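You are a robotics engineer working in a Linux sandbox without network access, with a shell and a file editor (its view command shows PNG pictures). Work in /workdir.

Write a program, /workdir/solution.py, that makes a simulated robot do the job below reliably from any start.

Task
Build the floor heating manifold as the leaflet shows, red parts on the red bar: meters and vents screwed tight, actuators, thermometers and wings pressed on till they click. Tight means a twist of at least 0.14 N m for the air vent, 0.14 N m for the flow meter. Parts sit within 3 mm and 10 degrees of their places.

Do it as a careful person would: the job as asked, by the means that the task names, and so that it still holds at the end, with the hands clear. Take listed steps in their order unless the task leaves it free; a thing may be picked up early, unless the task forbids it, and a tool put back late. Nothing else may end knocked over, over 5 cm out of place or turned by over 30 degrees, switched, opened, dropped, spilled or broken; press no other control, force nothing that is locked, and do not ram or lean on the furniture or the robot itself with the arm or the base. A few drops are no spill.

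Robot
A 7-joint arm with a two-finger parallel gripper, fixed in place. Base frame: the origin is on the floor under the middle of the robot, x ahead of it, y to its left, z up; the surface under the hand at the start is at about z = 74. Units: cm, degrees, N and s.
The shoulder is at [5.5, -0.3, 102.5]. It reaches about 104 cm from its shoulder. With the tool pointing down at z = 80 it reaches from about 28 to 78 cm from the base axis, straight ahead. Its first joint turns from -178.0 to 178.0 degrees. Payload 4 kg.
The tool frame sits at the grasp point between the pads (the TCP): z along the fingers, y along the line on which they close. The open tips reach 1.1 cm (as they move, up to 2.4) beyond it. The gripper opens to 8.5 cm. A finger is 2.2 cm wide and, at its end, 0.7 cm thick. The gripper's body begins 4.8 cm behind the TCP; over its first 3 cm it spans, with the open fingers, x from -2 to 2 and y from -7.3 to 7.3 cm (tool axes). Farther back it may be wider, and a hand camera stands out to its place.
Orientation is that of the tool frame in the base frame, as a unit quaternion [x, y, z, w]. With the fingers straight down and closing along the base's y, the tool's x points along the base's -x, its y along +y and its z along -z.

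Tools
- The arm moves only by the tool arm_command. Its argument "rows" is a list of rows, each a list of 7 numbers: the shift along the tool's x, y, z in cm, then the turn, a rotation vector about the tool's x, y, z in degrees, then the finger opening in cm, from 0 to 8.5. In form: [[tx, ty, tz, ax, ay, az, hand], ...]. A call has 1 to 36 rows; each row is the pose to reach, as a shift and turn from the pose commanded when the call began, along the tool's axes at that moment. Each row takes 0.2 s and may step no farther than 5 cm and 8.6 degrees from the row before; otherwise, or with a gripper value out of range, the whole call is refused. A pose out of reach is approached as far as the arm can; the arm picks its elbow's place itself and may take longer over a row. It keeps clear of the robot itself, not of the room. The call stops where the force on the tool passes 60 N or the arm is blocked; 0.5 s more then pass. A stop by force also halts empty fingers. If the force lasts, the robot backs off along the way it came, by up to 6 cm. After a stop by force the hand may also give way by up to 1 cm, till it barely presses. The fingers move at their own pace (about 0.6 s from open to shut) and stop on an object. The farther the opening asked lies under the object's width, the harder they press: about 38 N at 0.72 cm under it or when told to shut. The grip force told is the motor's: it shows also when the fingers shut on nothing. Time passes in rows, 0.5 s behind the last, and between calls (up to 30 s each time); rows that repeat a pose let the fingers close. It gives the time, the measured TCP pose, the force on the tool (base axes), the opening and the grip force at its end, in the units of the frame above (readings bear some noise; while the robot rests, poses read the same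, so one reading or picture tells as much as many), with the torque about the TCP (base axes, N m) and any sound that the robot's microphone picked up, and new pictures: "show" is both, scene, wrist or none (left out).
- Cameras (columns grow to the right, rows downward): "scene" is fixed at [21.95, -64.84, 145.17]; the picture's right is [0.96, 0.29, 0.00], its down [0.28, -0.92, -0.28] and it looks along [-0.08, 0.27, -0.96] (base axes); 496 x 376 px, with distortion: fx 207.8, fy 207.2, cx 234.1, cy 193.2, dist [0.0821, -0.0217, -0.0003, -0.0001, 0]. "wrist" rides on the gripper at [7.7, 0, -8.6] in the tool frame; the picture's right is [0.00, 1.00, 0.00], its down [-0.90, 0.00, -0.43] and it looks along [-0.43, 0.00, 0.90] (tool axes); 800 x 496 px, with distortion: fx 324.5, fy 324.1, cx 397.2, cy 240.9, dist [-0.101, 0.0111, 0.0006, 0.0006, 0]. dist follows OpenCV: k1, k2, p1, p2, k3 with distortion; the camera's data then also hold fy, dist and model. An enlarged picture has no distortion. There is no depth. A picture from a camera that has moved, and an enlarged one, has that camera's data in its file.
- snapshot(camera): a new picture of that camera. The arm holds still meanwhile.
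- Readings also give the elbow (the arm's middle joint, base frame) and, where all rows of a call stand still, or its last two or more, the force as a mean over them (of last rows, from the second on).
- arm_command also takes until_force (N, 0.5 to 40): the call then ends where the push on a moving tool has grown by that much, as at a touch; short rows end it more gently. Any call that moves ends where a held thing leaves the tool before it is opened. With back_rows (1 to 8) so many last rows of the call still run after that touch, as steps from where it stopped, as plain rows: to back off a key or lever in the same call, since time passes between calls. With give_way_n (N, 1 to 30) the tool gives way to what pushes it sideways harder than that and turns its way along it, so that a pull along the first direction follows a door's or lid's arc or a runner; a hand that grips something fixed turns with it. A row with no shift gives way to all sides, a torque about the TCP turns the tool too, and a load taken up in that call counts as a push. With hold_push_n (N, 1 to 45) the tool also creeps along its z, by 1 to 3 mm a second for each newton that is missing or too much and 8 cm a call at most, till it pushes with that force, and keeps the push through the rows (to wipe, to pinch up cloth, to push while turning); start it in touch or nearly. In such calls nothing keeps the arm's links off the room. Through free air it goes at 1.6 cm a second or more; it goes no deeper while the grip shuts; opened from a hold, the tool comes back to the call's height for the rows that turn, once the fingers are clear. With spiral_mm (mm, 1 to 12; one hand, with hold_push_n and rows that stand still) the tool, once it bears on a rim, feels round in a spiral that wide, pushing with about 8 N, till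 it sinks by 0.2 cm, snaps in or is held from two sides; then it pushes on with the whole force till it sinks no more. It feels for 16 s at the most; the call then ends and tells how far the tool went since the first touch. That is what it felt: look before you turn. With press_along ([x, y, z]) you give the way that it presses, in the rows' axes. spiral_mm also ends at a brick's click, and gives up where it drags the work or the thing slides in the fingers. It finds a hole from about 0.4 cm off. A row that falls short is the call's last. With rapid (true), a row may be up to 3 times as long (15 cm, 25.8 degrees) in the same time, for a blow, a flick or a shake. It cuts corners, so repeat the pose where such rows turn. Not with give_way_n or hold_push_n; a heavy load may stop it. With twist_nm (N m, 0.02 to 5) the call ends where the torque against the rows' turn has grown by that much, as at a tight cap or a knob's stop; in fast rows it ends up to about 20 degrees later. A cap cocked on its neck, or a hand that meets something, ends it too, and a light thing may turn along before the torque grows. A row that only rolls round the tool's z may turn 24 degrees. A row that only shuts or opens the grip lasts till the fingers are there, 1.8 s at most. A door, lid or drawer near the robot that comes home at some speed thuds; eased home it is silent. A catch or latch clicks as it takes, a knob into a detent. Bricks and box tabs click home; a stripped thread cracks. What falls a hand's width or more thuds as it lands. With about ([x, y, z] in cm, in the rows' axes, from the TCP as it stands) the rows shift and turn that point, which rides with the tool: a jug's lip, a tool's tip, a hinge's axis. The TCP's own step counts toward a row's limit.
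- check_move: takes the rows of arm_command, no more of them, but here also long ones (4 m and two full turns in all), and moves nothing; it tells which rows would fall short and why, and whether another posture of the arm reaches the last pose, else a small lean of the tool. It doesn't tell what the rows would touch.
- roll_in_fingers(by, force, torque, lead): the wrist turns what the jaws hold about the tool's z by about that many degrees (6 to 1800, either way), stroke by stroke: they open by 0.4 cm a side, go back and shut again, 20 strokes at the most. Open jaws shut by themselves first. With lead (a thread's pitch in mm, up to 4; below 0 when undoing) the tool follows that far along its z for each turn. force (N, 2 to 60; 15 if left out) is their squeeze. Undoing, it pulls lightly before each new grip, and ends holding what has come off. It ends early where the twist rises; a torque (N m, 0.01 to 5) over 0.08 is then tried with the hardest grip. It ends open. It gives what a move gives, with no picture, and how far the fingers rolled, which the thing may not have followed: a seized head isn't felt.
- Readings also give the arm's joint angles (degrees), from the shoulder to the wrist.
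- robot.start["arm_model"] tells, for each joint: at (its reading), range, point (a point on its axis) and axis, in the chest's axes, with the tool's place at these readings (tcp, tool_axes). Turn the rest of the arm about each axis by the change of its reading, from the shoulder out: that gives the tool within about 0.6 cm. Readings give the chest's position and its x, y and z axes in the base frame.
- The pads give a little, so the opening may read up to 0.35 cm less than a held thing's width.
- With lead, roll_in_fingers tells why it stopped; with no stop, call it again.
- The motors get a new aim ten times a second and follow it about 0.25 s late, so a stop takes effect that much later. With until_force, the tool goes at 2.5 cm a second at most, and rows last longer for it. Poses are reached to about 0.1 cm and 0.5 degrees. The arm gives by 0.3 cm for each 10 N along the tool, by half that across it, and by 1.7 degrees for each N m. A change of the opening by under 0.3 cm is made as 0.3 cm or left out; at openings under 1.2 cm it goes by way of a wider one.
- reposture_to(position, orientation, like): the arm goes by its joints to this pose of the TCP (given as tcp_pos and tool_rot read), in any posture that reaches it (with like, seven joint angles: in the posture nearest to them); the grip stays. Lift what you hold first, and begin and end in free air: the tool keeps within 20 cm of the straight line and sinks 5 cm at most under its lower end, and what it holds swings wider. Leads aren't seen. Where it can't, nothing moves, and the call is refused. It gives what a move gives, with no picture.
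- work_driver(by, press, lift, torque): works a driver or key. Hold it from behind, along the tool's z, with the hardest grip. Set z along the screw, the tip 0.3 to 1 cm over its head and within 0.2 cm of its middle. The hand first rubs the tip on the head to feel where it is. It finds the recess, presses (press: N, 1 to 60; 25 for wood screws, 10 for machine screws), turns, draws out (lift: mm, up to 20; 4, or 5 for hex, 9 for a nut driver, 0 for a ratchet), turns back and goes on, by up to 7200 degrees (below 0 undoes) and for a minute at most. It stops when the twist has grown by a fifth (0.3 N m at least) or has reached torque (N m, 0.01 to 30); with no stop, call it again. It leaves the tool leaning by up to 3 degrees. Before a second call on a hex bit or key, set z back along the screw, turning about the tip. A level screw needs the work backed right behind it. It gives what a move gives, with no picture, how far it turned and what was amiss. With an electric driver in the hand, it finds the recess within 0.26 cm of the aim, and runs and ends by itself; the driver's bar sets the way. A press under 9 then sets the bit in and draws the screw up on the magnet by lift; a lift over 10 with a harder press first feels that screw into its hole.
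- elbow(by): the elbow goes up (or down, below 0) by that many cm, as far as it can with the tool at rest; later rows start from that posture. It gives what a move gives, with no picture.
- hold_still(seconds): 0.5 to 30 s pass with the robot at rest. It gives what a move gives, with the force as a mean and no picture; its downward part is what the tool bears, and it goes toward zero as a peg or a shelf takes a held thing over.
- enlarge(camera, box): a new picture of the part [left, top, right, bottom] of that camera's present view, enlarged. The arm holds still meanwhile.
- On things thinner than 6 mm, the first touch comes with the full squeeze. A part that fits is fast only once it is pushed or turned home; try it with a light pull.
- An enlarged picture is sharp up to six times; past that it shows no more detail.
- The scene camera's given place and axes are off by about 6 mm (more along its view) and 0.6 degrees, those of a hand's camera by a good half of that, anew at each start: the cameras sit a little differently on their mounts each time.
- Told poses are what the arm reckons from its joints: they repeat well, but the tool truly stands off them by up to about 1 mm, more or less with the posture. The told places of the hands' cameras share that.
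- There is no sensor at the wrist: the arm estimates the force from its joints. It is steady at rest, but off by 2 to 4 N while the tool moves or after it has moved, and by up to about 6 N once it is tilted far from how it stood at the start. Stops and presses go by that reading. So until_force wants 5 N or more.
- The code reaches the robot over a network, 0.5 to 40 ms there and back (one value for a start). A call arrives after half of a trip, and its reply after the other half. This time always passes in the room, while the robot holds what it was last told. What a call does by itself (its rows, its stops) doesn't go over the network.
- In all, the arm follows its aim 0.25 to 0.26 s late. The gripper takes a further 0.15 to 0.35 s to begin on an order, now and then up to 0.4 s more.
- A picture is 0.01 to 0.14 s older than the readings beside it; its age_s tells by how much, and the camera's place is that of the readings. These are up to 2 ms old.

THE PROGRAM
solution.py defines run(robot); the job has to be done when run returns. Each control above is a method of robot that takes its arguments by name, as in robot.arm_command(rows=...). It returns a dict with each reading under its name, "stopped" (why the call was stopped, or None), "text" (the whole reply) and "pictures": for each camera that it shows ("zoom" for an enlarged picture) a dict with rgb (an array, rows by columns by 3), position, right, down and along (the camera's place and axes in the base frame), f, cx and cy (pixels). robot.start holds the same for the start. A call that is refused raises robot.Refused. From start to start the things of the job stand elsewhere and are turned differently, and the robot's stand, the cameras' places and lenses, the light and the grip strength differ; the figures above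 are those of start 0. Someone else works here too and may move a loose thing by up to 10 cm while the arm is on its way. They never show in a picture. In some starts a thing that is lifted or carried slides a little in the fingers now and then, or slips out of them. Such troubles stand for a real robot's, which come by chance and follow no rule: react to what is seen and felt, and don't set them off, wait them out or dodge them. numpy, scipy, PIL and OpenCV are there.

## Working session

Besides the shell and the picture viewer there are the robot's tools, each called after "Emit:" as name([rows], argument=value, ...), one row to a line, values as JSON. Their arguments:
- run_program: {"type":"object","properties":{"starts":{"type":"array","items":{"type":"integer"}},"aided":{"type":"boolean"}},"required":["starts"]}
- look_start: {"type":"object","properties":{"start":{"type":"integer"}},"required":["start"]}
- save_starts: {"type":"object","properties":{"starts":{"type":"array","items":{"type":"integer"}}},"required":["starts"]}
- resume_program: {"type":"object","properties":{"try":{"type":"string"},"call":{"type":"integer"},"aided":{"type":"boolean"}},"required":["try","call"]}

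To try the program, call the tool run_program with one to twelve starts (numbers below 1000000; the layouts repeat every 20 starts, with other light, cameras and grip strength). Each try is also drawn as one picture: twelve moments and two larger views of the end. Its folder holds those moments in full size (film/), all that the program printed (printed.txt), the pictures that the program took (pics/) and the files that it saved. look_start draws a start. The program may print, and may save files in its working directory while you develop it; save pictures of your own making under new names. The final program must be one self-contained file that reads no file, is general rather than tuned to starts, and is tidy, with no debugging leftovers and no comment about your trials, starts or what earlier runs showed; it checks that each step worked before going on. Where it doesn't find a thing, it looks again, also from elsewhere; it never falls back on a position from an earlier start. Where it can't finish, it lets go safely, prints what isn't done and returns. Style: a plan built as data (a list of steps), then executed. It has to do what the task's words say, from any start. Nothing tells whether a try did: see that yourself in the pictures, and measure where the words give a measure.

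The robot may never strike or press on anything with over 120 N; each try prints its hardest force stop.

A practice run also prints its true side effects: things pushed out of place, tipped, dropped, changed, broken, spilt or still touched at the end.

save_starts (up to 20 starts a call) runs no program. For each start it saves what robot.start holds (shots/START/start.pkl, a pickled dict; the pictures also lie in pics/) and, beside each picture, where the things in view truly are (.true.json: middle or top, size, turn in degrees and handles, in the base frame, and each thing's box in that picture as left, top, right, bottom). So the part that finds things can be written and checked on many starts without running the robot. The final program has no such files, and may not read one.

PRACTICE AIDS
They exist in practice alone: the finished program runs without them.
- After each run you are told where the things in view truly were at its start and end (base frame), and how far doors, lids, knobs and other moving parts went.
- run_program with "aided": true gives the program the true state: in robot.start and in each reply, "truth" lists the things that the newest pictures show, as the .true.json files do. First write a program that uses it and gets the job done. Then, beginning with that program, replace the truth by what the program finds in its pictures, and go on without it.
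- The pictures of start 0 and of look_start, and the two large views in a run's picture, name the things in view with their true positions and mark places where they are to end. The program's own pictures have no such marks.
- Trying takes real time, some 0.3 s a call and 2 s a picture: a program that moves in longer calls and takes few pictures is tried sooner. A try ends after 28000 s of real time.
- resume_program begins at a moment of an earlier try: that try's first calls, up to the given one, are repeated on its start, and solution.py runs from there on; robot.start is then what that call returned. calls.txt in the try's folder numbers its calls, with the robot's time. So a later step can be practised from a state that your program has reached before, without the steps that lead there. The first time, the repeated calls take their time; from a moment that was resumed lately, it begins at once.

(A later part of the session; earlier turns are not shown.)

```bash
cd /workdir; cat dev/src/00_head.py dev/src/10_solid.py dev/src/20_things.py dev/src/25_plan.py
```

```text
"""Builds the floor heating manifold in the order of its leaflet.

The hand camera is calibrated on the manifold's bores. Parts are found by fitting solid models to
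enlarged pictures. Each part is gripped in a way that also lets it be set upright on its place,
measured again in the fingers, put on by touch, then screwed or pressed home and looked at.
Units: cm, degrees, N.
"""
from collections import Counter
from contextlib import suppress
from dataclasses import dataclass, field, replace
from functools import cached_property, lru_cache
from itertools import product

import cv2
import numpy as np
from scipy.ndimage import gaussian_filter, gaussian_filter1d, maximum_filter
from scipy.optimize import least_squares
from scipy.spatial.transform import Rotation

cv2.setNumThreads(1)

EX, EY, UP = np.eye(3)


class Trouble(Exception):
    """A step did not work out; it may be tried again."""


# ---------------------------------------------------------------------------------------------
# Poses (4 x 4 matrices; all helpers also take stacks of them)
# ---------------------------------------------------------------------------------------------

def unit(v):
    v = np.asarray(v, float)
    return v / np.maximum(np.linalg.norm(v, axis=-1, keepdims=True), 1e-12)


def wrap(angle, period=360.0):
    return (angle + period / 2) % period - period / 2


def heading(v):
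    v = np.asarray(v)
    return np.degrees(np.arctan2(v[..., 1], v[..., 0]))


def level(angle):
    """The horizontal unit vector with this heading."""
    return np.array([np.cos(np.radians(angle)), np.sin(np.radians(angle)), 0.0])


def angle_between(a, b):
    return np.degrees(np.arccos(np.clip((unit(a) * unit(b)).sum(-1), -1, 1)))


def shift(v):
    v = np.asarray(v, float)
    pose = np.tile(np.eye(4), v.shape[:-1] + (1, 1))
    pose[..., :3, 3] = v
    return pose


def turn(axis, angle):
    """The rotation about a unit axis through the origin."""
    a = np.radians(np.asarray(angle, float))[..., None, None]
    k = np.zeros((4, 4))
    k[:3, :3] = np.cross(np.eye(3), axis)
    return np.eye(4) + np.sin(a) * k + (1 - np.cos(a)) * (k @ k)


def make_pose(rotation, position):
    pose = shift(position)
    pose[..., :3, :3] = rotation
    return pose


def twist(x):
    """The pose of a shift (cm) and a rotation vector (degrees)."""
    return make_pose(Rotation.from_rotvec(x[..., 3:], degrees=True).as_matrix(), x[..., :3])


def untwist(pose):
    return np.r_[pose[:3, 3], Rotation.from_matrix(pose[:3, :3]).as_rotvec(degrees=True)]


def inverse(pose):
    return np.linalg.inv(pose)


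def apply(pose, points):
    return np.asarray(points, float) @ np.swapaxes(pose[..., :3, :3], -1, -2) + (
        pose[..., None, :3, 3] if pose.ndim > 2 else pose[:3, 3])


def raised(pose, height):
    return shift(height * UP) @ pose


FLIP = turn(EY, 180)


def hand_down(facing, lean=0.0):
    """The tool pointing down, its camera on the side opposite to `facing`; it leans that way."""
    return turn(UP, facing) @ turn(EY, -lean) @ FLIP


# ---------------------------------------------------------------------------------------------
# Solid models
# ---------------------------------------------------------------------------------------------

WOOD, RED, BLUE, BRASS, WHITE, GLASS, DARK, STEEL, UNSEEN = range(9)


def spaced(a, b, step):
    """Evenly spaced points between two ends, the ends left out."""
    count = max(1, round(np.linalg.norm(np.subtract(b, a)) / step))
    return a + np.multiply.outer((np.arange(count) + 0.5) / count, np.subtract(b, a))


class Lathe:
    """A turned piece: rows of radius, height and the colour of the face up to the next row."""

    def __init__(self, profile, at=(0, 0)):
        self.at = np.r_[at, 0.0]
        self.r, self.z = np.array([row[:2] for row in profile], float).T
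        self.colours = np.array([row[2] for row in profile[:-1]])
        self.colour = self.colours.max()
        self.centre = self.at + UP * (self.z.min() + self.z.max()) / 2
        self.radius = np.hypot(self.r.max(), np.ptp(self.z) / 2)
        self.hull = np.vstack([self.circle(r, z, 0.4)[0] for r, z in zip(self.r, self.z)])

    def hit(self, origins, rays):
        """The distance along each ray to this piece (infinite for a miss) and its colour there."""
        x, y, z = (origins - self.at).T[..., None]
        dx, dy, dz = rays.T[..., None]
        dz = np.where(np.abs(dz) < 1e-4, 1e-4, dz)
        r, dr = self.r[:-1], np.diff(self.r)
        t, dt = (self.z[:-1] - z) / dz, np.diff(self.z) / dz
        x, y, dx, dy = x + t * dx, y + t * dy, dt * dx, dt * dy
        a, b = dx * dx + dy * dy - dr * dr + 1e-12, x * dx + y * dy - r * dr
        square = b * b - a * (x * x + y * y - r * r)
        s = (np.multiply.outer([-1, 1], np.sqrt(np.abs(square))) - b) / a
        t = t + s * dt
        t = np.where((square >= 0) & (s >= 0) & (s <= 1) & (t > 0), t, np.inf).min(0)
        return t.min(1), self.colours[t.argmin(1)]

    def circle(self, r, z, step):
        a = np.linspace(0, 2 * np.pi, max(8, round(2 * np.pi * r / step)), endpoint=False)
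        out = np.c_[np.cos(a), np.sin(a), 0 * a]
        return self.at + r * out + z * UP, np.cross(UP, out)

    def lines(self, eye, step):
        """Points and tangents of the lines that may show as edges from there."""
        lines = [self.circle(r, z, step) for r, z in zip(self.r, self.z) if r > 0]
        eye = eye - self.at
        for r, z, dr, dz in zip(self.r, self.z, np.diff(self.r), np.diff(self.z)):
            grazing = (r + dr * (eye[2] - z) / dz) / (np.hypot(*eye[:2]) + 1e-6) if dz else 1
            for side in (1, -1) if abs(grazing) < 1 else ():
                out = level(heading(eye) + side * np.degrees(np.arccos(grazing)))
                low, along = self.at + r * out + z * UP, dr * out + dz * UP
                points = spaced(low, low + along, step)
                lines.append((points, np.tile(unit(along), (len(points), 1))))
        return lines

    def skin(self, step):
        rows = np.c_[self.r, self.z]
        rings = np.vstack([rows] + [spaced(a, b, step) for a, b in zip(rows, rows[1:])])
        return np.vstack([self.circle(r, z, step)[0] for r, z in rings])


class Prism:
    """A convex outline, drawn out along a vector."""

    def __init__(self, outline, along, colour):
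        self.outline, self.along = np.array(outline, float), np.array(along, float)
        self.colour = colour
        self.hull = np.vstack([self.outline, self.outline + self.along])
        self.centre = self.hull.mean(0)
        self.radius = np.linalg.norm(self.hull - self.centre, axis=1).max()
        self.sides = np.roll(self.outline, -1, 0) - self.outline
        face = np.cross(self.sides[0], self.sides[1])
        normals = unit(np.vstack([np.cross(self.sides, self.along), face, face]))
        anchors = np.vstack([self.outline, self.outline[0], self.outline[0] + self.along])
        self.normals = normals * np.sign(((anchors - self.centre) * normals).sum(1))[:, None]
        self.offsets = (anchors * self.normals).sum(1)

    def hit(self, origins, rays):
        rate = rays @ self.normals.T + 1e-12
        t = (self.offsets - origins @ self.normals.T) / rate
        enter, leave = np.where(rate < 0, t, 0).max(1), np.where(rate > 0, t, np.inf).min(1)
        return np.where(enter < leave, enter, np.inf), np.full(len(rays), self.colour)

    def lines(self, eye, step):
        starts = np.vstack([self.hull, self.outline])
        runs = np.vstack([self.sides, self.sides, np.tile(self.along, (len(self.sides), 1))])
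        lines = [(spaced(start, start + run, step), unit(run)) for start, run in zip(starts, runs)]
        return [(points, np.tile(tangent, (len(points), 1))) for points, tangent in lines]

    def skin(self, step):
        rim = np.vstack([self.outline] + [spaced(a, a + side, step)
                                          for a, side in zip(self.outline, self.sides)])
        first, normal = self.outline[0], self.normals[-1]
        axes = np.array([unit(self.sides[0]), np.cross(normal, unit(self.sides[0]))])
        flat = (self.outline - first) @ axes.T
        grid = np.meshgrid(*[spaced(a, b, step) for a, b in zip(flat.min(0), flat.max(0))])
        face = first + np.stack(grid, -1).reshape(-1, 2) @ axes
        face = face[(face @ self.normals.T - self.offsets).max(1) < 1e-6]
        depths = np.vstack([0 * self.along, spaced(0 * self.along, self.along, step), self.along])
        return np.vstack([face, face + self.along, (rim[:, None] + depths).reshape(-1, 3)])


def box(x, y, z, colour):
    return Prism([(x[i], y[j], z[0]) for i, j in ((0, 0), (1, 0), (1, 1), (0, 1))],
                 (0, 0, z[1] - z[0]), colour)


class Shape:
    """A rigid thing made of pieces; `grain` is the spacing of the points that stand for it."""

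    def __init__(self, pieces, grain=0.2):
        self.pieces, self.grain = pieces, grain
        self.hulls = [piece.hull for piece in pieces]
        self.hull = np.vstack(self.hulls)
        self.centre = (self.hull.min(0) + self.hull.max(0)) / 2
        self.radius = np.linalg.norm(self.hull - self.centre, axis=1).max() + 0.05
        self.sprites = {}

    @cached_property
    def skin(self):
        return np.vstack([piece.skin(0.14) for piece in self.pieces]).astype(np.float32)

    def sprite(self, toward, step):
        """The points and colours that show from this direction, on a grid across it.

        The third value is a quadratic form: the squared area of a point, from nearby directions.
        """
        key = (*np.round(unit(toward) * 10).astype(int), step)
        if key not in self.sprites:
            toward = unit(key[:3])
            right = unit(np.cross(toward, [0.31, 0.52, 0.8]))
            ticks = spaced(-self.radius, self.radius, step)
            grid = np.stack(np.meshgrid(ticks, ticks), -1).reshape(-1, 2)
            origins = self.centre + 2 * self.radius * toward + grid @ [right, np.cross(toward, right)]
            depth, colour, _ = cast([Body(self, np.eye(4))], origins, np.tile(-toward, (len(grid), 1)))
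            met = np.isfinite(depth) & (colour != WOOD)
            points = origins[met] - depth[met, None] * toward
            form = np.linalg.inv(np.cov(points.T) + 0.01 * np.eye(3))
            self.sprites[key] = (points.astype(np.float32), colour[met].astype(np.int8),
                                 step ** 4 * form / (toward @ form @ toward))
        return self.sprites[key]


@dataclass(eq=False)
class Body:
    shape: Shape
    pose: np.ndarray

    @property
    def centre(self):
        return apply(self.pose, self.shape.centre)

    @property
    def tilt(self):
        return angle_between(self.pose[:3, 2], UP)


def rays_near(thing, origins, rays):
    """The indices of the rays that pass through a thing's bounding sphere."""
    offset = thing.centre - origins
    return np.flatnonzero((offset ** 2).sum(1) - (offset * rays).sum(1) ** 2 < thing.radius ** 2)


def cast(bodies, origins, rays):
    """What each ray meets first: the distance, the colour and the index of the body."""
    origins = np.broadcast_to(origins, rays.shape)
    depth, colour, owner = np.full(len(rays), np.inf), np.full(len(rays), WOOD), np.full(len(rays), -1)
    for index, body in enumerate(bodies):
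        rotation = body.pose[:3, :3]
        starts, runs = (origins - body.pose[:3, 3]) @ rotation, rays @ rotation
        near = rays_near(body.shape, starts, runs)
        for piece in body.shape.pieces if len(near) else ():
            some = near[rays_near(piece, starts[near], runs[near])]
            if len(some):
                t, shade = piece.hit(starts[some], runs[some])
                first = t < depth[some]
                some = some[first]
                depth[some], colour[some], owner[some] = t[first], shade[first], index
    return depth, colour, owner


# ---------------------------------------------------------------------------------------------
# The things of the job and the hand. A part's origin is the middle of its underside, z its axis.
# ---------------------------------------------------------------------------------------------

def thermometer_shape(colour):
    return Shape([Lathe([(0, 0, STEEL), (0.75, 0, STEEL), (0.75, 1.23, colour), (2, 1.23, colour),
                         (2, 2.67, colour), (1.89, 2.76, colour), (1.72, 2.76, WHITE), (0, 2.76)])])


def wing_shape(colour):
    plate = [(0.8, 0.32), (2.49, 0.9), (2.7, 1.77), (2.5, 2.3), (1.61, 2.3), (0.8, 1.63)]
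    hub = Lathe([(0.42, 1.2, colour), (0.42, 0, colour), (0.92, 0, colour), (0.92, 1.58, colour),
                 (0.35, 1.58, STEEL), (0.35, 1.68, STEEL), (0, 1.68)])
    return Shape([hub] + [Prism([(side * x, -0.285, z) for x, z in plate], 0.57 * EY, colour)
                          for side in (1, -1)], 0.15)


def manifold_shape():
    def square(half):
        corners = [(half, half - 0.33), (half - 0.33, half), (0.33 - half, half), (-half, half - 0.33)]
        return corners + [(-a, -b) for a, b in corners]

    def hexagon(radius):
        return [radius * level(angle)[:2] for angle in range(0, 360, 60)]

    pieces = [box((-19, 14), (-8.5, 8.5), (0, BOARD_TOP), WOOD)]
    for y, colour in ((-BAR, RED), (BAR, BLUE)):
        lengths = [(-12.75, 12.42, square(1.6), STEEL), (-8.25, -7.15, square(1.63), colour),
                   (-18.9, -12.75, hexagon(1.65), BRASS), (12.42, 13.55, hexagon(1.4), BRASS)]
        pieces += [Prism([(start, y + a, 5.19 + b) for a, b in section], (end - start) * EX, shade)
                   for start, end, section, shade in lengths]
        pieces += [box((x - 0.9, x + 0.9), (y - 1.9, y + 1.9), (BOARD_TOP, 3.7), UNSEEN) for x in (-8, 8)]
        pieces += [Lathe([(1.33, 6.8, BRASS), (1.33, 7.68, BRASS), (0.95, PORT_TOP, BRASS),
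                          (0.85, 7.66, DARK), (0.85, 6.9, DARK), (0, 6.9)], (x, y))
                   for x in (FIRST_PORT, *MIDDLE_PORTS, END_PORT)]
        pieces.append(Lathe([(1, 6.5, BRASS), (1, 7.15, BRASS), (0.39, 7.15, STEEL),
                             (0.39, 8.05, STEEL), (0.28, 8.2, STEEL), (0, 8.2)], (STEM, y)))
    return Shape(pieces, 0.3)


def tray_shape(holders):
    x, y = TRAY_HALF
    rims = [box(*spans, (0, TRAY_RIM), WOOD) for side in (1, -1)
            for spans in (((side * (x - RIM_WIDTH), side * x), (-y, y)),
                          ((-x, x), (side * (y - RIM_WIDTH), side * y)))]
    rings = [Lathe([(1.5, TRAY_FLOOR, WOOD), (1.5, 1.4, WOOD), (0.87, 1.4, WOOD), (0.87, TRAY_FLOOR)], at)
             for at in holders]
    return Shape([box((-x, x), (-y, y), (0, TRAY_FLOOR), WOOD)] + rims + rings)


TRAY_HALF, TRAY_FLOOR, TRAY_RIM, RIM_WIDTH = np.array([12.35, 13.35]), 0.6, 1.5, 0.5
HOLDERS = {RED: [(7.5, -8), (7.5, 0), (7.5, 8), (-7.5, -8), (-7.5, 0)],
           BLUE: [(0, -8), (0, 0), (0, 8), (-7.5, 0), (-7.5, 8)]}
TRAY = {colour: tray_shape(holders) for colour, holders in HOLDERS.items()}
LEAFLET = Shape([Prism([(-7, -21.2, 0), (7, -21.2, 0), (7, -21.2, 26.6)], 42.4 * EY, WHITE)], 1.0)
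BAR, STEM, FIRST_PORT, MIDDLE_PORTS, END_PORT = 5.0, -16.0, -10.5, (-5.0, 0.0, 5.0), 10.5
BOARD_TOP, PORT_TOP = 1.4, 7.76
MANIFOLD = manifold_shape()
METER = Shape([Lathe([(0, 0, BRASS), (0.745, 0, BRASS), (0.745, 0.88, BRASS), (1.22, 0.88, BRASS),
                      (1.22, 2.24, BRASS), (0.79, 2.24, GLASS), (0.79, 5.86, GLASS),
                      (0.6, 6.1, GLASS), (0, 6.1)])])
RING = Shape([Lathe([(0.845, 0, RED), (1.475, 0, RED), (1.475, 1.2, RED), (0.845, 1.2, RED),
                     (0.845, 0)])], 0.15)
INSERT = Shape([Lathe([(0, 0, BRASS), (0.72, 0, BRASS), (0.72, 0.85, BRASS), (1.135, 0.85, BRASS),
                       (1.135, 2.12, BRASS), (1.035, 2.22, BRASS), (0.24, 2.22, STEEL),
                       (0.24, 2.9, STEEL), (0, 2.9)])], 0.15)
VENT = Shape([Lathe([(0, 0, BRASS), (0.755, 0, BRASS), (0.755, 0.88, BRASS), (1.2, 0.88, BRASS),
                     (1.575, 1.24, BRASS), (1.6, 4.39, BRASS), (1.285, 4.84, BRASS),
                     (0.485, 4.84, DARK), (0.485, 5.63, DARK), (0, 5.63)])])
ACTUATOR = Shape([Lathe([(0, 1.6, GLASS), (1.5, 1.6, GLASS), (1.5, 0, WHITE), (2, 0, WHITE),
                         (2, 0.6, BLUE), (2, 1.07, WHITE), (2, 4.8, WHITE), (1.75, 5.18, WHITE),
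                         (1.06, 5.18, BLUE), (1.06, 5.6, BLUE), (0, 5.6)])])
THERMOMETER = {colour: thermometer_shape(colour) for colour in (RED, BLUE)}
WING = {colour: wing_shape(colour) for colour in (RED, BLUE)}


def tip_reach(gap):
    """How far the fingertips stand beyond the TCP at this opening."""
    return np.sqrt(5.75 ** 2 - (gap / 2 - 0.55) ** 2) - 3.3


def finger_pieces(gap):
    """The pads with their brackets, and the links behind them."""
    face, tip = gap / 2, tip_reach(gap)

    def slab(outline, half):
        return [Prism([(-half, side * y, z) for y, z in outline], 2 * half * EX, UNSEEN)
                for side in (1, -1)]

    def strip(inner, outer, front, back):
        return [(face + inner, tip - front), (face + outer, tip - front),
                (face + outer, tip - back), (face + inner, tip - back)]

    pads = slab(strip(0, 0.75, 0, 3.9), 1.1) + slab(strip(0.75, 1.3, 0.65, 3.9), 0.8)
    links = slab([(face + 0.1, tip - 3.9), (face + 1.45, tip - 3.9), (face + 2.9, tip - 4.55),
                  (face + 3.15, tip - 5.1), (7.0, -7.3), (7.0, -9.0), (1.0, -9.0)], 1.4)
    links += slab([(face + 0.1, tip - 4.0), (face + 1.35, tip - 4.0), (2.2, -8.5), (0.7, -8.5)], 1.95)
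    return pads, links


HAND_BODY = [box((-1.95, 1.95), (-1.9, 1.9), (-9.7, -4.8), UNSEEN),
             Lathe([(0, -9.6, UNSEEN), (3.8, -9.6, UNSEEN), (3.8, -24, UNSEEN), (4.7, -27)]),
             box((3.5, 9.8), (-2.2, 2.2), (-12.5, -8.0), UNSEEN),
             box((-5.5, -3.2), (-1.8, 1.8), (-12.8, -8.3), UNSEEN),
             box((3.5, 8.7), (-4.8, 4.8), (-18.4, -13), UNSEEN)]


@lru_cache(maxsize=32)
def finger_shape(gap):
    pads, links = finger_pieces(gap)
    return Shape(pads + links, 0.4)


# ---------------------------------------------------------------------------------------------
# The parts and the plan
# ---------------------------------------------------------------------------------------------

@dataclass(frozen=True)
class Grip:
    """A stretch of a part's axis at which the pads can take it, and the part's width there.

    With an azimuth, the pads must close in that direction (0 is along the part's y).
    """
    width: float
    low: float
    high: float
    azimuth: float = None


@dataclass(eq=False)
class Kind:
    """`rests` holds the tilts at which it stays on a flat floor; `tip` where the tips end in a
    grip from above; `colour` is what it is searched by."""
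    name: str
    shape: Shape
    colour: int
    rests: tuple
    tip: float
    grip: Grip
    side_grip: Grip = None

    @property
    def length(self):
        return self.shape.hull[:, 2].max()

    @property
    def round(self):
        return self.grip.azimuth is None


@dataclass(eq=False)
class Part(Body):
    kind: Kind = None


NAMES = {RED: "red", BLUE: "blue"}
FLOW_METER = Kind("flow meter", METER, BRASS, (0, 97), 1.15, Grip(2.44, 0.88, 2.24))
LOCKING_RING = Kind("locking ring", RING, RED, (0, 90), 0.3, Grip(2.95, 0, 1.2))
VALVE_INSERT = Kind("valve insert", INSERT, BRASS, (0, 90), 1.2, Grip(2.27, 0.85, 2.2))
AIR_VENT = Kind("air vent", VENT, BRASS, (0, 90), 2.6, Grip(3.2, 1.24, 4.39))
VALVE_ACTUATOR = Kind("actuator", ACTUATOR, BLUE, (0, 90, 180), 2.6, Grip(4.0, 0, 4.8))
THERMOMETERS = {colour: Kind(f"{name} thermometer", THERMOMETER[colour], colour, (0, 45, 90, 180), 1.4,
                             Grip(4.0, 1.23, 2.7)) for colour, name in NAMES.items()}
WINGS = {colour: Kind(f"{name} wing", WING[colour], colour, (0, 101), 0.35,
                      Grip(1.84, 0, 1.58, 0), Grip(5.4, 1.6, 1.95, 90)) for colour, name in NAMES.items()}


@dataclass(eq=False)
class Step:
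    """A part, the tray that it comes in, its place on the manifold and how it is fixed there.

    Heights of its underside: `entry` where it meets its seat, `home` where it ends. `slack` is
    how far it must slide in to count as entered. `tips` tells with what opening, and at what
    height on the part, the fingertips can press on it; `turns` the ways in which it may point.
    """
    kind: Kind
    tray: int
    place: tuple
    fixing: str
    entry: float
    home: float
    slack: float
    tips: tuple = None
    turns: tuple = None
    part: Part = field(default=None, init=False)
    hand: np.ndarray = field(default=None, init=False)
    fast: bool = field(default=False, init=False)

    def seat(self, manifold):
        return manifold.pose @ shift([*self.place, self.home])

    def __str__(self):
        return f"{self.kind.name} at {self.place[0]:g} cm on the {'red' if self.place[1] < 0 else 'blue'} bar"


def leaflet_steps():
    bars = ((RED, -BAR), (BLUE, BAR))
    return [
        *(Step(FLOW_METER, RED, (x, -BAR), "screw", PORT_TOP, 6.95, 0.12) for x in MIDDLE_PORTS),
        *(Step(LOCKING_RING, RED, (x, -BAR), "lay", 13.05, 9.19, 1.0, (1.9, 1.2)) for x in MIDDLE_PORTS),
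        *(Step(VALVE_INSERT, BLUE, (x, BAR), "push", PORT_TOP, 6.9, 0.12, (0.9, 2.22)) for x in MIDDLE_PORTS),
        *(Step(AIR_VENT, tray, (END_PORT, y), "screw", PORT_TOP, 6.92, 0.12) for tray, y in bars),
        *(Step(VALVE_ACTUATOR, BLUE, (x, BAR), "click", 9.8, 6.85, 2.3, (0, 5.6)) for x in MIDDLE_PORTS),
        *(Step(THERMOMETERS[tray], tray, (FIRST_PORT, y), "click", PORT_TOP, 6.92, 0.05, (0, 2.76), (0,))
          for tray, y in bars),
        *(Step(WINGS[tray], tray, (STEM, y), "click", 8.2, 7.2, 0.1, (0, 1.88), (0, 180)) for tray, y in bars),
    ]
```

```bash
cd /workdir; cat dev/src/30_vision.py
```

```text
# ---------------------------------------------------------------------------------------------
# Pictures: colour evidence, outline fitting and searching
# ---------------------------------------------------------------------------------------------

def ramp(x, zero, one):
    return np.clip((x - zero) / (one - zero), 0, 1)


def tones(rgb):
    """Logarithmic redness, yellowness and brightness of each pixel."""
    r, g, b = np.moveaxis(np.log(cv2.GaussianBlur(rgb.astype(np.float32), (0, 0), 0.7) + 8), -1, 0)
    return r - g, g - b, np.maximum(r, g)


def table_tint(views):
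    """The commonest wood-like redness and yellowness: the table's, in the present light."""
    us, vs = np.arange(0.0, 0.34, 0.01), np.arange(0.14, 0.46, 0.01)
    counts = sum(np.histogram2d(*[tone.ravel() for tone in tones(view.rgb)[:2]], [us, vs])[0]
                 for view in views)
    i, j = np.unravel_index(gaussian_filter(counts, 1.5).argmax(), counts.shape)
    return us[i] + 0.005, vs[j] + 0.005


def camera_pose(picture):
    axes = np.array([picture["right"], picture["down"], picture["along"]]).T
    return make_pose(Rotation.from_matrix(axes).as_matrix(), picture["position"])


class View:
    """An enlarged picture with its camera; `eye` holds the corrections that all views share."""

    def __init__(self, picture, eye, fingers):
        self.rgb, self.told, self.eye, self.fingers = picture["rgb"], camera_pose(picture), eye, fingers
        self.focal, self.middle = picture["f"], np.array([picture["cx"], picture["cy"]])
        self.size = np.array(self.rgb.shape[1::-1])

    @property
    def pose(self):
        return self.told @ self.eye.mount

    @property
    def origin(self):
        return self.pose[:3, 3]

    def pixels(self, seen):
        """Pixel places of points given in the camera's frame."""
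        return self.middle + self.focal * seen[..., :2] / np.maximum(seen[..., 2:], 1e-3)

    def project(self, points):
        return self.pixels(apply(inverse(self.pose), points))

    def rays(self, pixels):
        flat = (pixels - self.middle) / self.focal
        return unit(np.c_[flat, np.ones(len(flat))] @ self.pose[:3, :3].T)

    def within(self, pixels, border=2):
        return ((pixels >= border) & (pixels <= self.size - 1 - border)).all(-1)

    def shows(self, point, border):
        """Whether a point lies well inside the picture, and not behind the fingers."""
        hidden = cast([self.fingers], self.origin, unit(point - self.origin)[None])[2][0] == 0
        return self.within(self.project(point), border) and not hidden

    def read(self, image, pixels):
        pixels = np.clip(pixels, -9, 9999).astype(np.float32)
        return cv2.remap(image, pixels[..., 0], pixels[..., 1], cv2.INTER_LINEAR,
                         borderMode=cv2.BORDER_REPLICATE)

    def balanced(self):
        u, v, light = tones(self.rgb)
        return u - self.eye.tint[0], v - self.eye.tint[1], light - np.percentile(light[::4, ::4], 65)

    @cached_property
    def votes(self):
        """For each colour and pixel: from -100 (surely not) to 100 (surely that colour)."""
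        u, v, light = self.balanced()
        red = np.minimum(ramp(u - v, 0.3, 0.6), ramp(v, 0.1, 0.0))
        blue = ramp(-u - v, 0.6, 0.95)
        brass = np.minimum(ramp(v - 1.2 * u, 0.06, 0.22), ramp(v, 0.02, 0.16))
        dark = np.minimum(ramp(light, -0.5, -0.9), 1 - np.maximum(np.maximum(red, blue), brass))
        grey = np.minimum(ramp(v, -0.06, -0.16), 1 - blue)
        white = np.minimum(np.minimum(ramp(v, -0.08, -0.2), 1 - np.maximum(red, blue)), 1 - dark)
        wood = 1 - np.max([red, blue, brass, dark, grey], 0)
        glare = np.minimum(ramp(light, -0.15, 0.05), np.maximum(white, ramp(v - u, 0.06, 0.16)))
        burnt = ramp(cv2.blur(self.rgb[..., :2].min(-1), (3, 3)).astype(np.float32), 232, 244)
        brass = np.max([brass, 0.56 * glare, 0.51 * burnt], 0)
        shares = [wood, red, blue, brass, white, np.maximum(grey, 0.6 * dark), np.maximum(dark, 0.4 * grey),
                  0.42 + 0.14 * grey]
        votes = np.zeros((UNSEEN + 1, *u.shape), np.int8)
        votes[:UNSEEN, 1:-1, 1:-1] = 200 * np.array(shares)[:, 1:-1, 1:-1] - 100
        votes[:, self.covered([self.fingers], 0.15)] = 0
        return votes

    def covered(self, bodies, margin=0.0):
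        """The pixels that these bodies cover, their wooden pieces left out."""
        mask = np.zeros(self.rgb.shape[:2], np.uint8)
        for body in bodies:
            into_view = inverse(self.pose) @ body.pose
            for piece, points in zip(body.shape.pieces, body.shape.hulls):
                seen = apply(into_view, points)
                seen = seen[seen[:, 2] > 2]
                if len(seen) > 2 and piece.colour != WOOD:
                    rim = cv2.convexHull(np.clip(self.pixels(seen), -9000, 9000).round().astype(np.int32))
                    cv2.fillConvexPoly(mask, rim, 1)
                    width = 2 * margin * self.focal / np.median(seen[:, 2])
                    cv2.polylines(mask, [rim], True, 1, int(np.clip(width, 1, 99)))
        return mask > 0


@dataclass
class Eye:
    """What is learnt about the hand camera: its true seat on the hand and the light's tint."""
    mount: np.ndarray
    tint: tuple = (0.16, 0.28)


class Outline:
    """The visible colour borders of some bodies in a view, and the picture's edges near them."""
    SAMPLES = 49

    def __init__(self, view, bodies, others, reach, step=None):
        self.view = view
        scene = [*bodies, *others, view.fingers]
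        points, tangents = [], []
        for body in bodies:
            eye = apply(inverse(body.pose), view.origin)
            for piece in body.shape.pieces:
                for line, along in piece.lines(eye, step or body.shape.grain):
                    points.append(apply(body.pose, line))
                    tangents.append(along @ body.pose[:3, :3].T)
        points, tangents = np.vstack(points), np.vstack(tangents)
        pixels = view.project(points)
        shown = view.within(pixels, 5)
        points, tangents, pixels = points[shown], tangents[shown], pixels[shown]
        depth = np.linalg.norm(points - view.origin, axis=1)
        run = view.project(points + 0.01 * tangents) - pixels
        normals = unit(run) @ [[0, 1], [-1, 0]]
        scale = view.focal / depth
        aside = 0.05 * scale[:, None] * normals
        far, colour, _ = cast(scene, view.origin,
                              view.rays(np.vstack([pixels, pixels - aside, pixels + aside])))
        far, (_, before, after) = far[:len(points)], colour.reshape(3, -1)
        keep = ((far > depth - 0.08) & (before != after) & (np.maximum(before, after) < UNSEEN)
                & (np.linalg.norm(run, axis=1) > 0.003 * scale))
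        self.points, self.pixels, self.normals = points[keep], pixels[keep], normals[keep]
        self.scale, self.colours = scale[keep], (before[keep], after[keep])
        span = max(reach * np.median(self.scale), 4.0) if keep.any() else 4.0
        self.offsets = np.linspace(-span, span, self.SAMPLES)
        self.strength = self.edge_strength() if keep.any() else np.zeros((0, self.SAMPLES))

    def edge_strength(self):
        """Along each normal: how sharply the colour changes, the more if in the expected way."""
        view, pitch = self.view, self.offsets[1] - self.offsets[0]
        line = self.pixels[:, None] + self.offsets[:, None] * self.normals[:, None]
        along = 1.2 * self.normals[:, None, ::-1] * [1, -1]
        image = view.rgb.astype(np.float32)
        colour = sum(view.read(image, line + k * along) for k in (-1, 0, 1)) / 3
        blur = max(0.8 / pitch, 0.7)
        change = np.linalg.norm(gaussian_filter1d(colour, blur, 1, order=1, mode="nearest"), axis=2)
        change *= max(1.3 / pitch, 1.0) / (np.median(colour, (1, 2))[:, None] + 40)

        def votes(colours, side):
            at = line + side * max(2.0, pitch) * self.normals[:, None]
            x, y = np.moveaxis(np.clip(at.round(), 0, view.size - 1).astype(int), -1, 0)
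            return view.votes[colours[:, None], y, x] / 200

        before, after = self.colours
        expected = np.maximum(votes(before, -1) - votes(before, 1), votes(after, 1) - votes(after, -1))
        return change * (0.3 + 0.7 * gaussian_filter1d(np.clip(expected, 0, 1), 2 * blur, 1))

    def misses(self, motion, mount):
        """How far, in pixels along the normals, the moved borders lie from where they were."""
        seen = apply(inverse(self.view.pose @ mount) @ motion, self.points)
        return ((self.view.pixels(seen) - self.pixels) * self.normals).sum(1)

    def edges(self, expected, width):
        """The best edge near each expected offset, and its weight."""
        rows = np.arange(len(expected))
        peaks = np.zeros_like(self.strength)
        middle = self.strength[:, 1:-1]
        peaks[:, 1:-1] = middle * ((middle >= self.strength[:, :-2]) & (middle > self.strength[:, 2:]))
        peaks = peaks / (peaks + 0.12) * np.exp(-0.5 * ((self.offsets - expected[:, None]) / width) ** 2)
        best = np.clip(peaks.argmax(1), 1, self.SAMPLES - 2)
        a, b, c = (self.strength[rows, best + k] for k in (-1, 0, 1))
        between = np.clip(0.5 * (a - c) / (a - 2 * b + c - 1e-9), -0.5, 0.5)
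        weight = ramp(b, 0.008, 0.05) * (peaks[rows, best] > 0)
        return self.offsets[best] + between * (self.offsets[1] - self.offsets[0]), weight


def match(outlines, move, spread, prior=None):
    """The parameters for which `move` (a motion and a camera shift) lays outlines on their edges.

    Returns them with the share of the outline that has found an edge.
    """
    spread = np.asarray(spread, float)
    prior = np.zeros(len(spread)) if prior is None else prior
    outlines = [outline for outline in outlines if len(outline.points)]
    if not outlines:
        return prior, 0.0

    def misses(x):
        return np.concatenate([outline.misses(*move(x)) for outline in outlines])

    x = np.zeros(len(spread))
    slope = np.array([misses(1e-3 * row) for row in np.eye(len(x))]).T / 1e-3
    scale = np.concatenate([outline.scale for outline in outlines])
    span = np.concatenate([np.full(len(outline.points), outline.offsets[-1]) for outline in outlines])
    ends = np.cumsum([len(outline.points) for outline in outlines])[:-1]
    noise = np.hypot(0.5, 0.012 * scale)
    for share in (0.7, 0.5, 0.35, 0.25, 0.18, 0.12, 0.12):
        now, width = misses(x), np.maximum(share * span, 2 * noise)
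        found = [outline.edges(part, wide[:, None])
                 for outline, part, wide in zip(outlines, np.split(now, ends), np.split(width, ends))]
        wanted, sure = (np.concatenate(column) for column in zip(*found))
        step = np.zeros(len(x))
        for _ in range(3):
            left = wanted - now - slope @ step
            weight = 0.2 * sure / noise ** 2 / (1 + (left / (0.5 * width)) ** 2) ** 2
            step = np.linalg.solve(slope.T @ (slope * weight[:, None]) + np.diag(spread ** -2),
                                   slope.T @ (weight * (wanted - now)) + (prior - x) / spread ** 2)
        x += step
    return x, float(np.mean((sure > 0.3) & (np.abs(left) < 2.5 * noise)))


FREE = np.array([1.0, 1.0, 1.0, 15.0, 15.0, 15.0])
LEVEL = np.array([1.0, 1.0, 0.01, 0.01, 0.01, 5.0])


def fit(views, bodies, others=(), spread=FREE, reaches=(0.4, 0.15), axes=np.eye(3), step=None):
    """Moves the bodies, as one, onto their edges; returns the share of outline that matched.

    `spread` tells how far they may be off: shifts along, and turns about, the given axes.
    """
    frame = make_pose(axes, bodies[0].centre)
    total, share = np.zeros(6), 0.0

    def move(x):
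        return frame @ twist(total + x) @ inverse(frame @ twist(total)), np.eye(4)

    for reach in reaches:
        outlines = [Outline(view, bodies, others, reach, step) for view in views]
        x, share = match(outlines, move, spread, -total)
        motion = move(x)[0]
        total = total + x
        for body in bodies:
            body.pose = motion @ body.pose
    return share


def support(views, votes, shape, poses, step):
    """For like poses of a shape: the votes for its colours, and the most that there could be."""
    poses = poses.reshape(-1, 4, 4)
    got, most = np.zeros((2, len(poses)))
    for view, ballot in zip(views, votes):
        into_view = (inverse(view.pose) @ poses).astype(np.float32)
        centres = into_view[:, :3, :3] @ shape.centre + into_view[:, :3, 3]
        toward = -unit((centres[:, None] @ into_view[:, :3, :3])[:, 0])
        points, colours, form = shape.sprite(toward.mean(0), step)
        x, y, z = np.moveaxis(into_view[:, :3, :3] @ points.T + into_view[:, :3, 3:], 1, 0)
        z = np.float32(view.focal) / np.maximum(z, 1)
        x = np.clip(x * z + np.float32(view.middle[0] + 0.5), 0, view.size[0] - 1).astype(np.int32)
        y = np.clip(y * z + np.float32(view.middle[1] + 0.5), 0, view.size[1] - 1).astype(np.int32)
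        cast_votes = ballot[colours, y, x]
        area = np.sqrt((toward @ form * toward).sum(1)) * (view.focal / np.maximum(centres[:, 2], 1)) ** 2
        got += area * cast_votes.sum(1) / 100
        most += area * np.count_nonzero(cast_votes, axis=1)
    return got, most


def settle(views, votes, body, spread, step, table=None, rounds=8):
    """Moves a body to where its colours get the most votes; returns them and their share."""
    draws = np.random.default_rng(0).normal(size=(rounds, 80, 6))
    draws[:, 0] = 0
    scatter = np.diag(np.square(spread) + 1e-9)
    for draw in draws:
        frame, x = shift(body.centre), draw @ np.linalg.cholesky(scatter).T
        poses = frame @ twist(x) @ inverse(frame) @ body.pose
        score, most = support(views, votes, body.shape, poses, step)
        if table is not None:
            foot = (poses[:, 2, :3] @ body.shape.hull.T).min(1) + poses[:, 2, 3] - table
            score = score - 0.3 * most * np.maximum(np.maximum(-foot, foot - 1.5), 0)
        best = x[np.argsort(-score)[:10]]
        body.pose = frame @ twist(best.mean(0)) @ inverse(frame) @ body.pose
        scatter = 0.35 * scatter + 0.65 * best.T @ best / len(best)
    score, most = support(views, votes, body.shape, body.pose, step)
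    return score[0], score[0] / max(most[0], 1)


def votes_without(views, bodies, margin=0.2):
    """The views' votes, with none cast where these bodies show."""
    return [np.where(view.covered(bodies, margin), np.int8(0), view.votes) for view in views]


def calibrate(views, manifold, table, doubt):
    """Finds the camera's true seat, and the manifold's pose, from several views of it."""
    eye, start = views[0].eye, manifold.pose
    marks = np.array([(x, y, 7.7) for x in (FIRST_PORT, 0, END_PORT) for y in (-BAR, BAR)])
    seen = []
    for view in views:
        alone = Body(MANIFOLD, start)
        settle([view], [view.votes], alone, [0.7, 0.7, 0.7, 0.5, 0.5, 2], 0.4)
        fit([view], [alone], spread=[1, 1, 1, 1, 1, 2], step=0.4)
        seen.append(view.project(apply(alone.pose, marks)))
    spread = np.array([2, 2, doubt, 5, 0.5, 0.5, 0.8, 0.6, 0.6, 0.6])

    def move(x):
        frame = shift(manifold.centre)
        return frame @ twist(np.r_[x[:3], 0, 0, x[3]]) @ inverse(frame), twist(x[4:])

    def prior():
        return np.r_[0, 0, table - manifold.pose[2, 3], 0, -untwist(eye.mount)]

    def adopt(x):
        motion, seat = move(x)
        manifold.pose, eye.mount = motion @ manifold.pose, eye.mount @ seat

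    def misses(x):
        motion, seat = move(x)
        return np.concatenate([(x - prior()) / spread] + [
            (view.pixels(apply(inverse(view.pose @ seat) @ motion @ start, marks)) - pixels).ravel()
            for view, pixels in zip(views, seen)])

    adopt(least_squares(misses, np.zeros(10), loss="soft_l1").x)
    for reach in (0.25, 0.12):
        x, share = match([Outline(view, [manifold], [], reach) for view in views], move, spread, prior())
        adopt(x)
    return share
```

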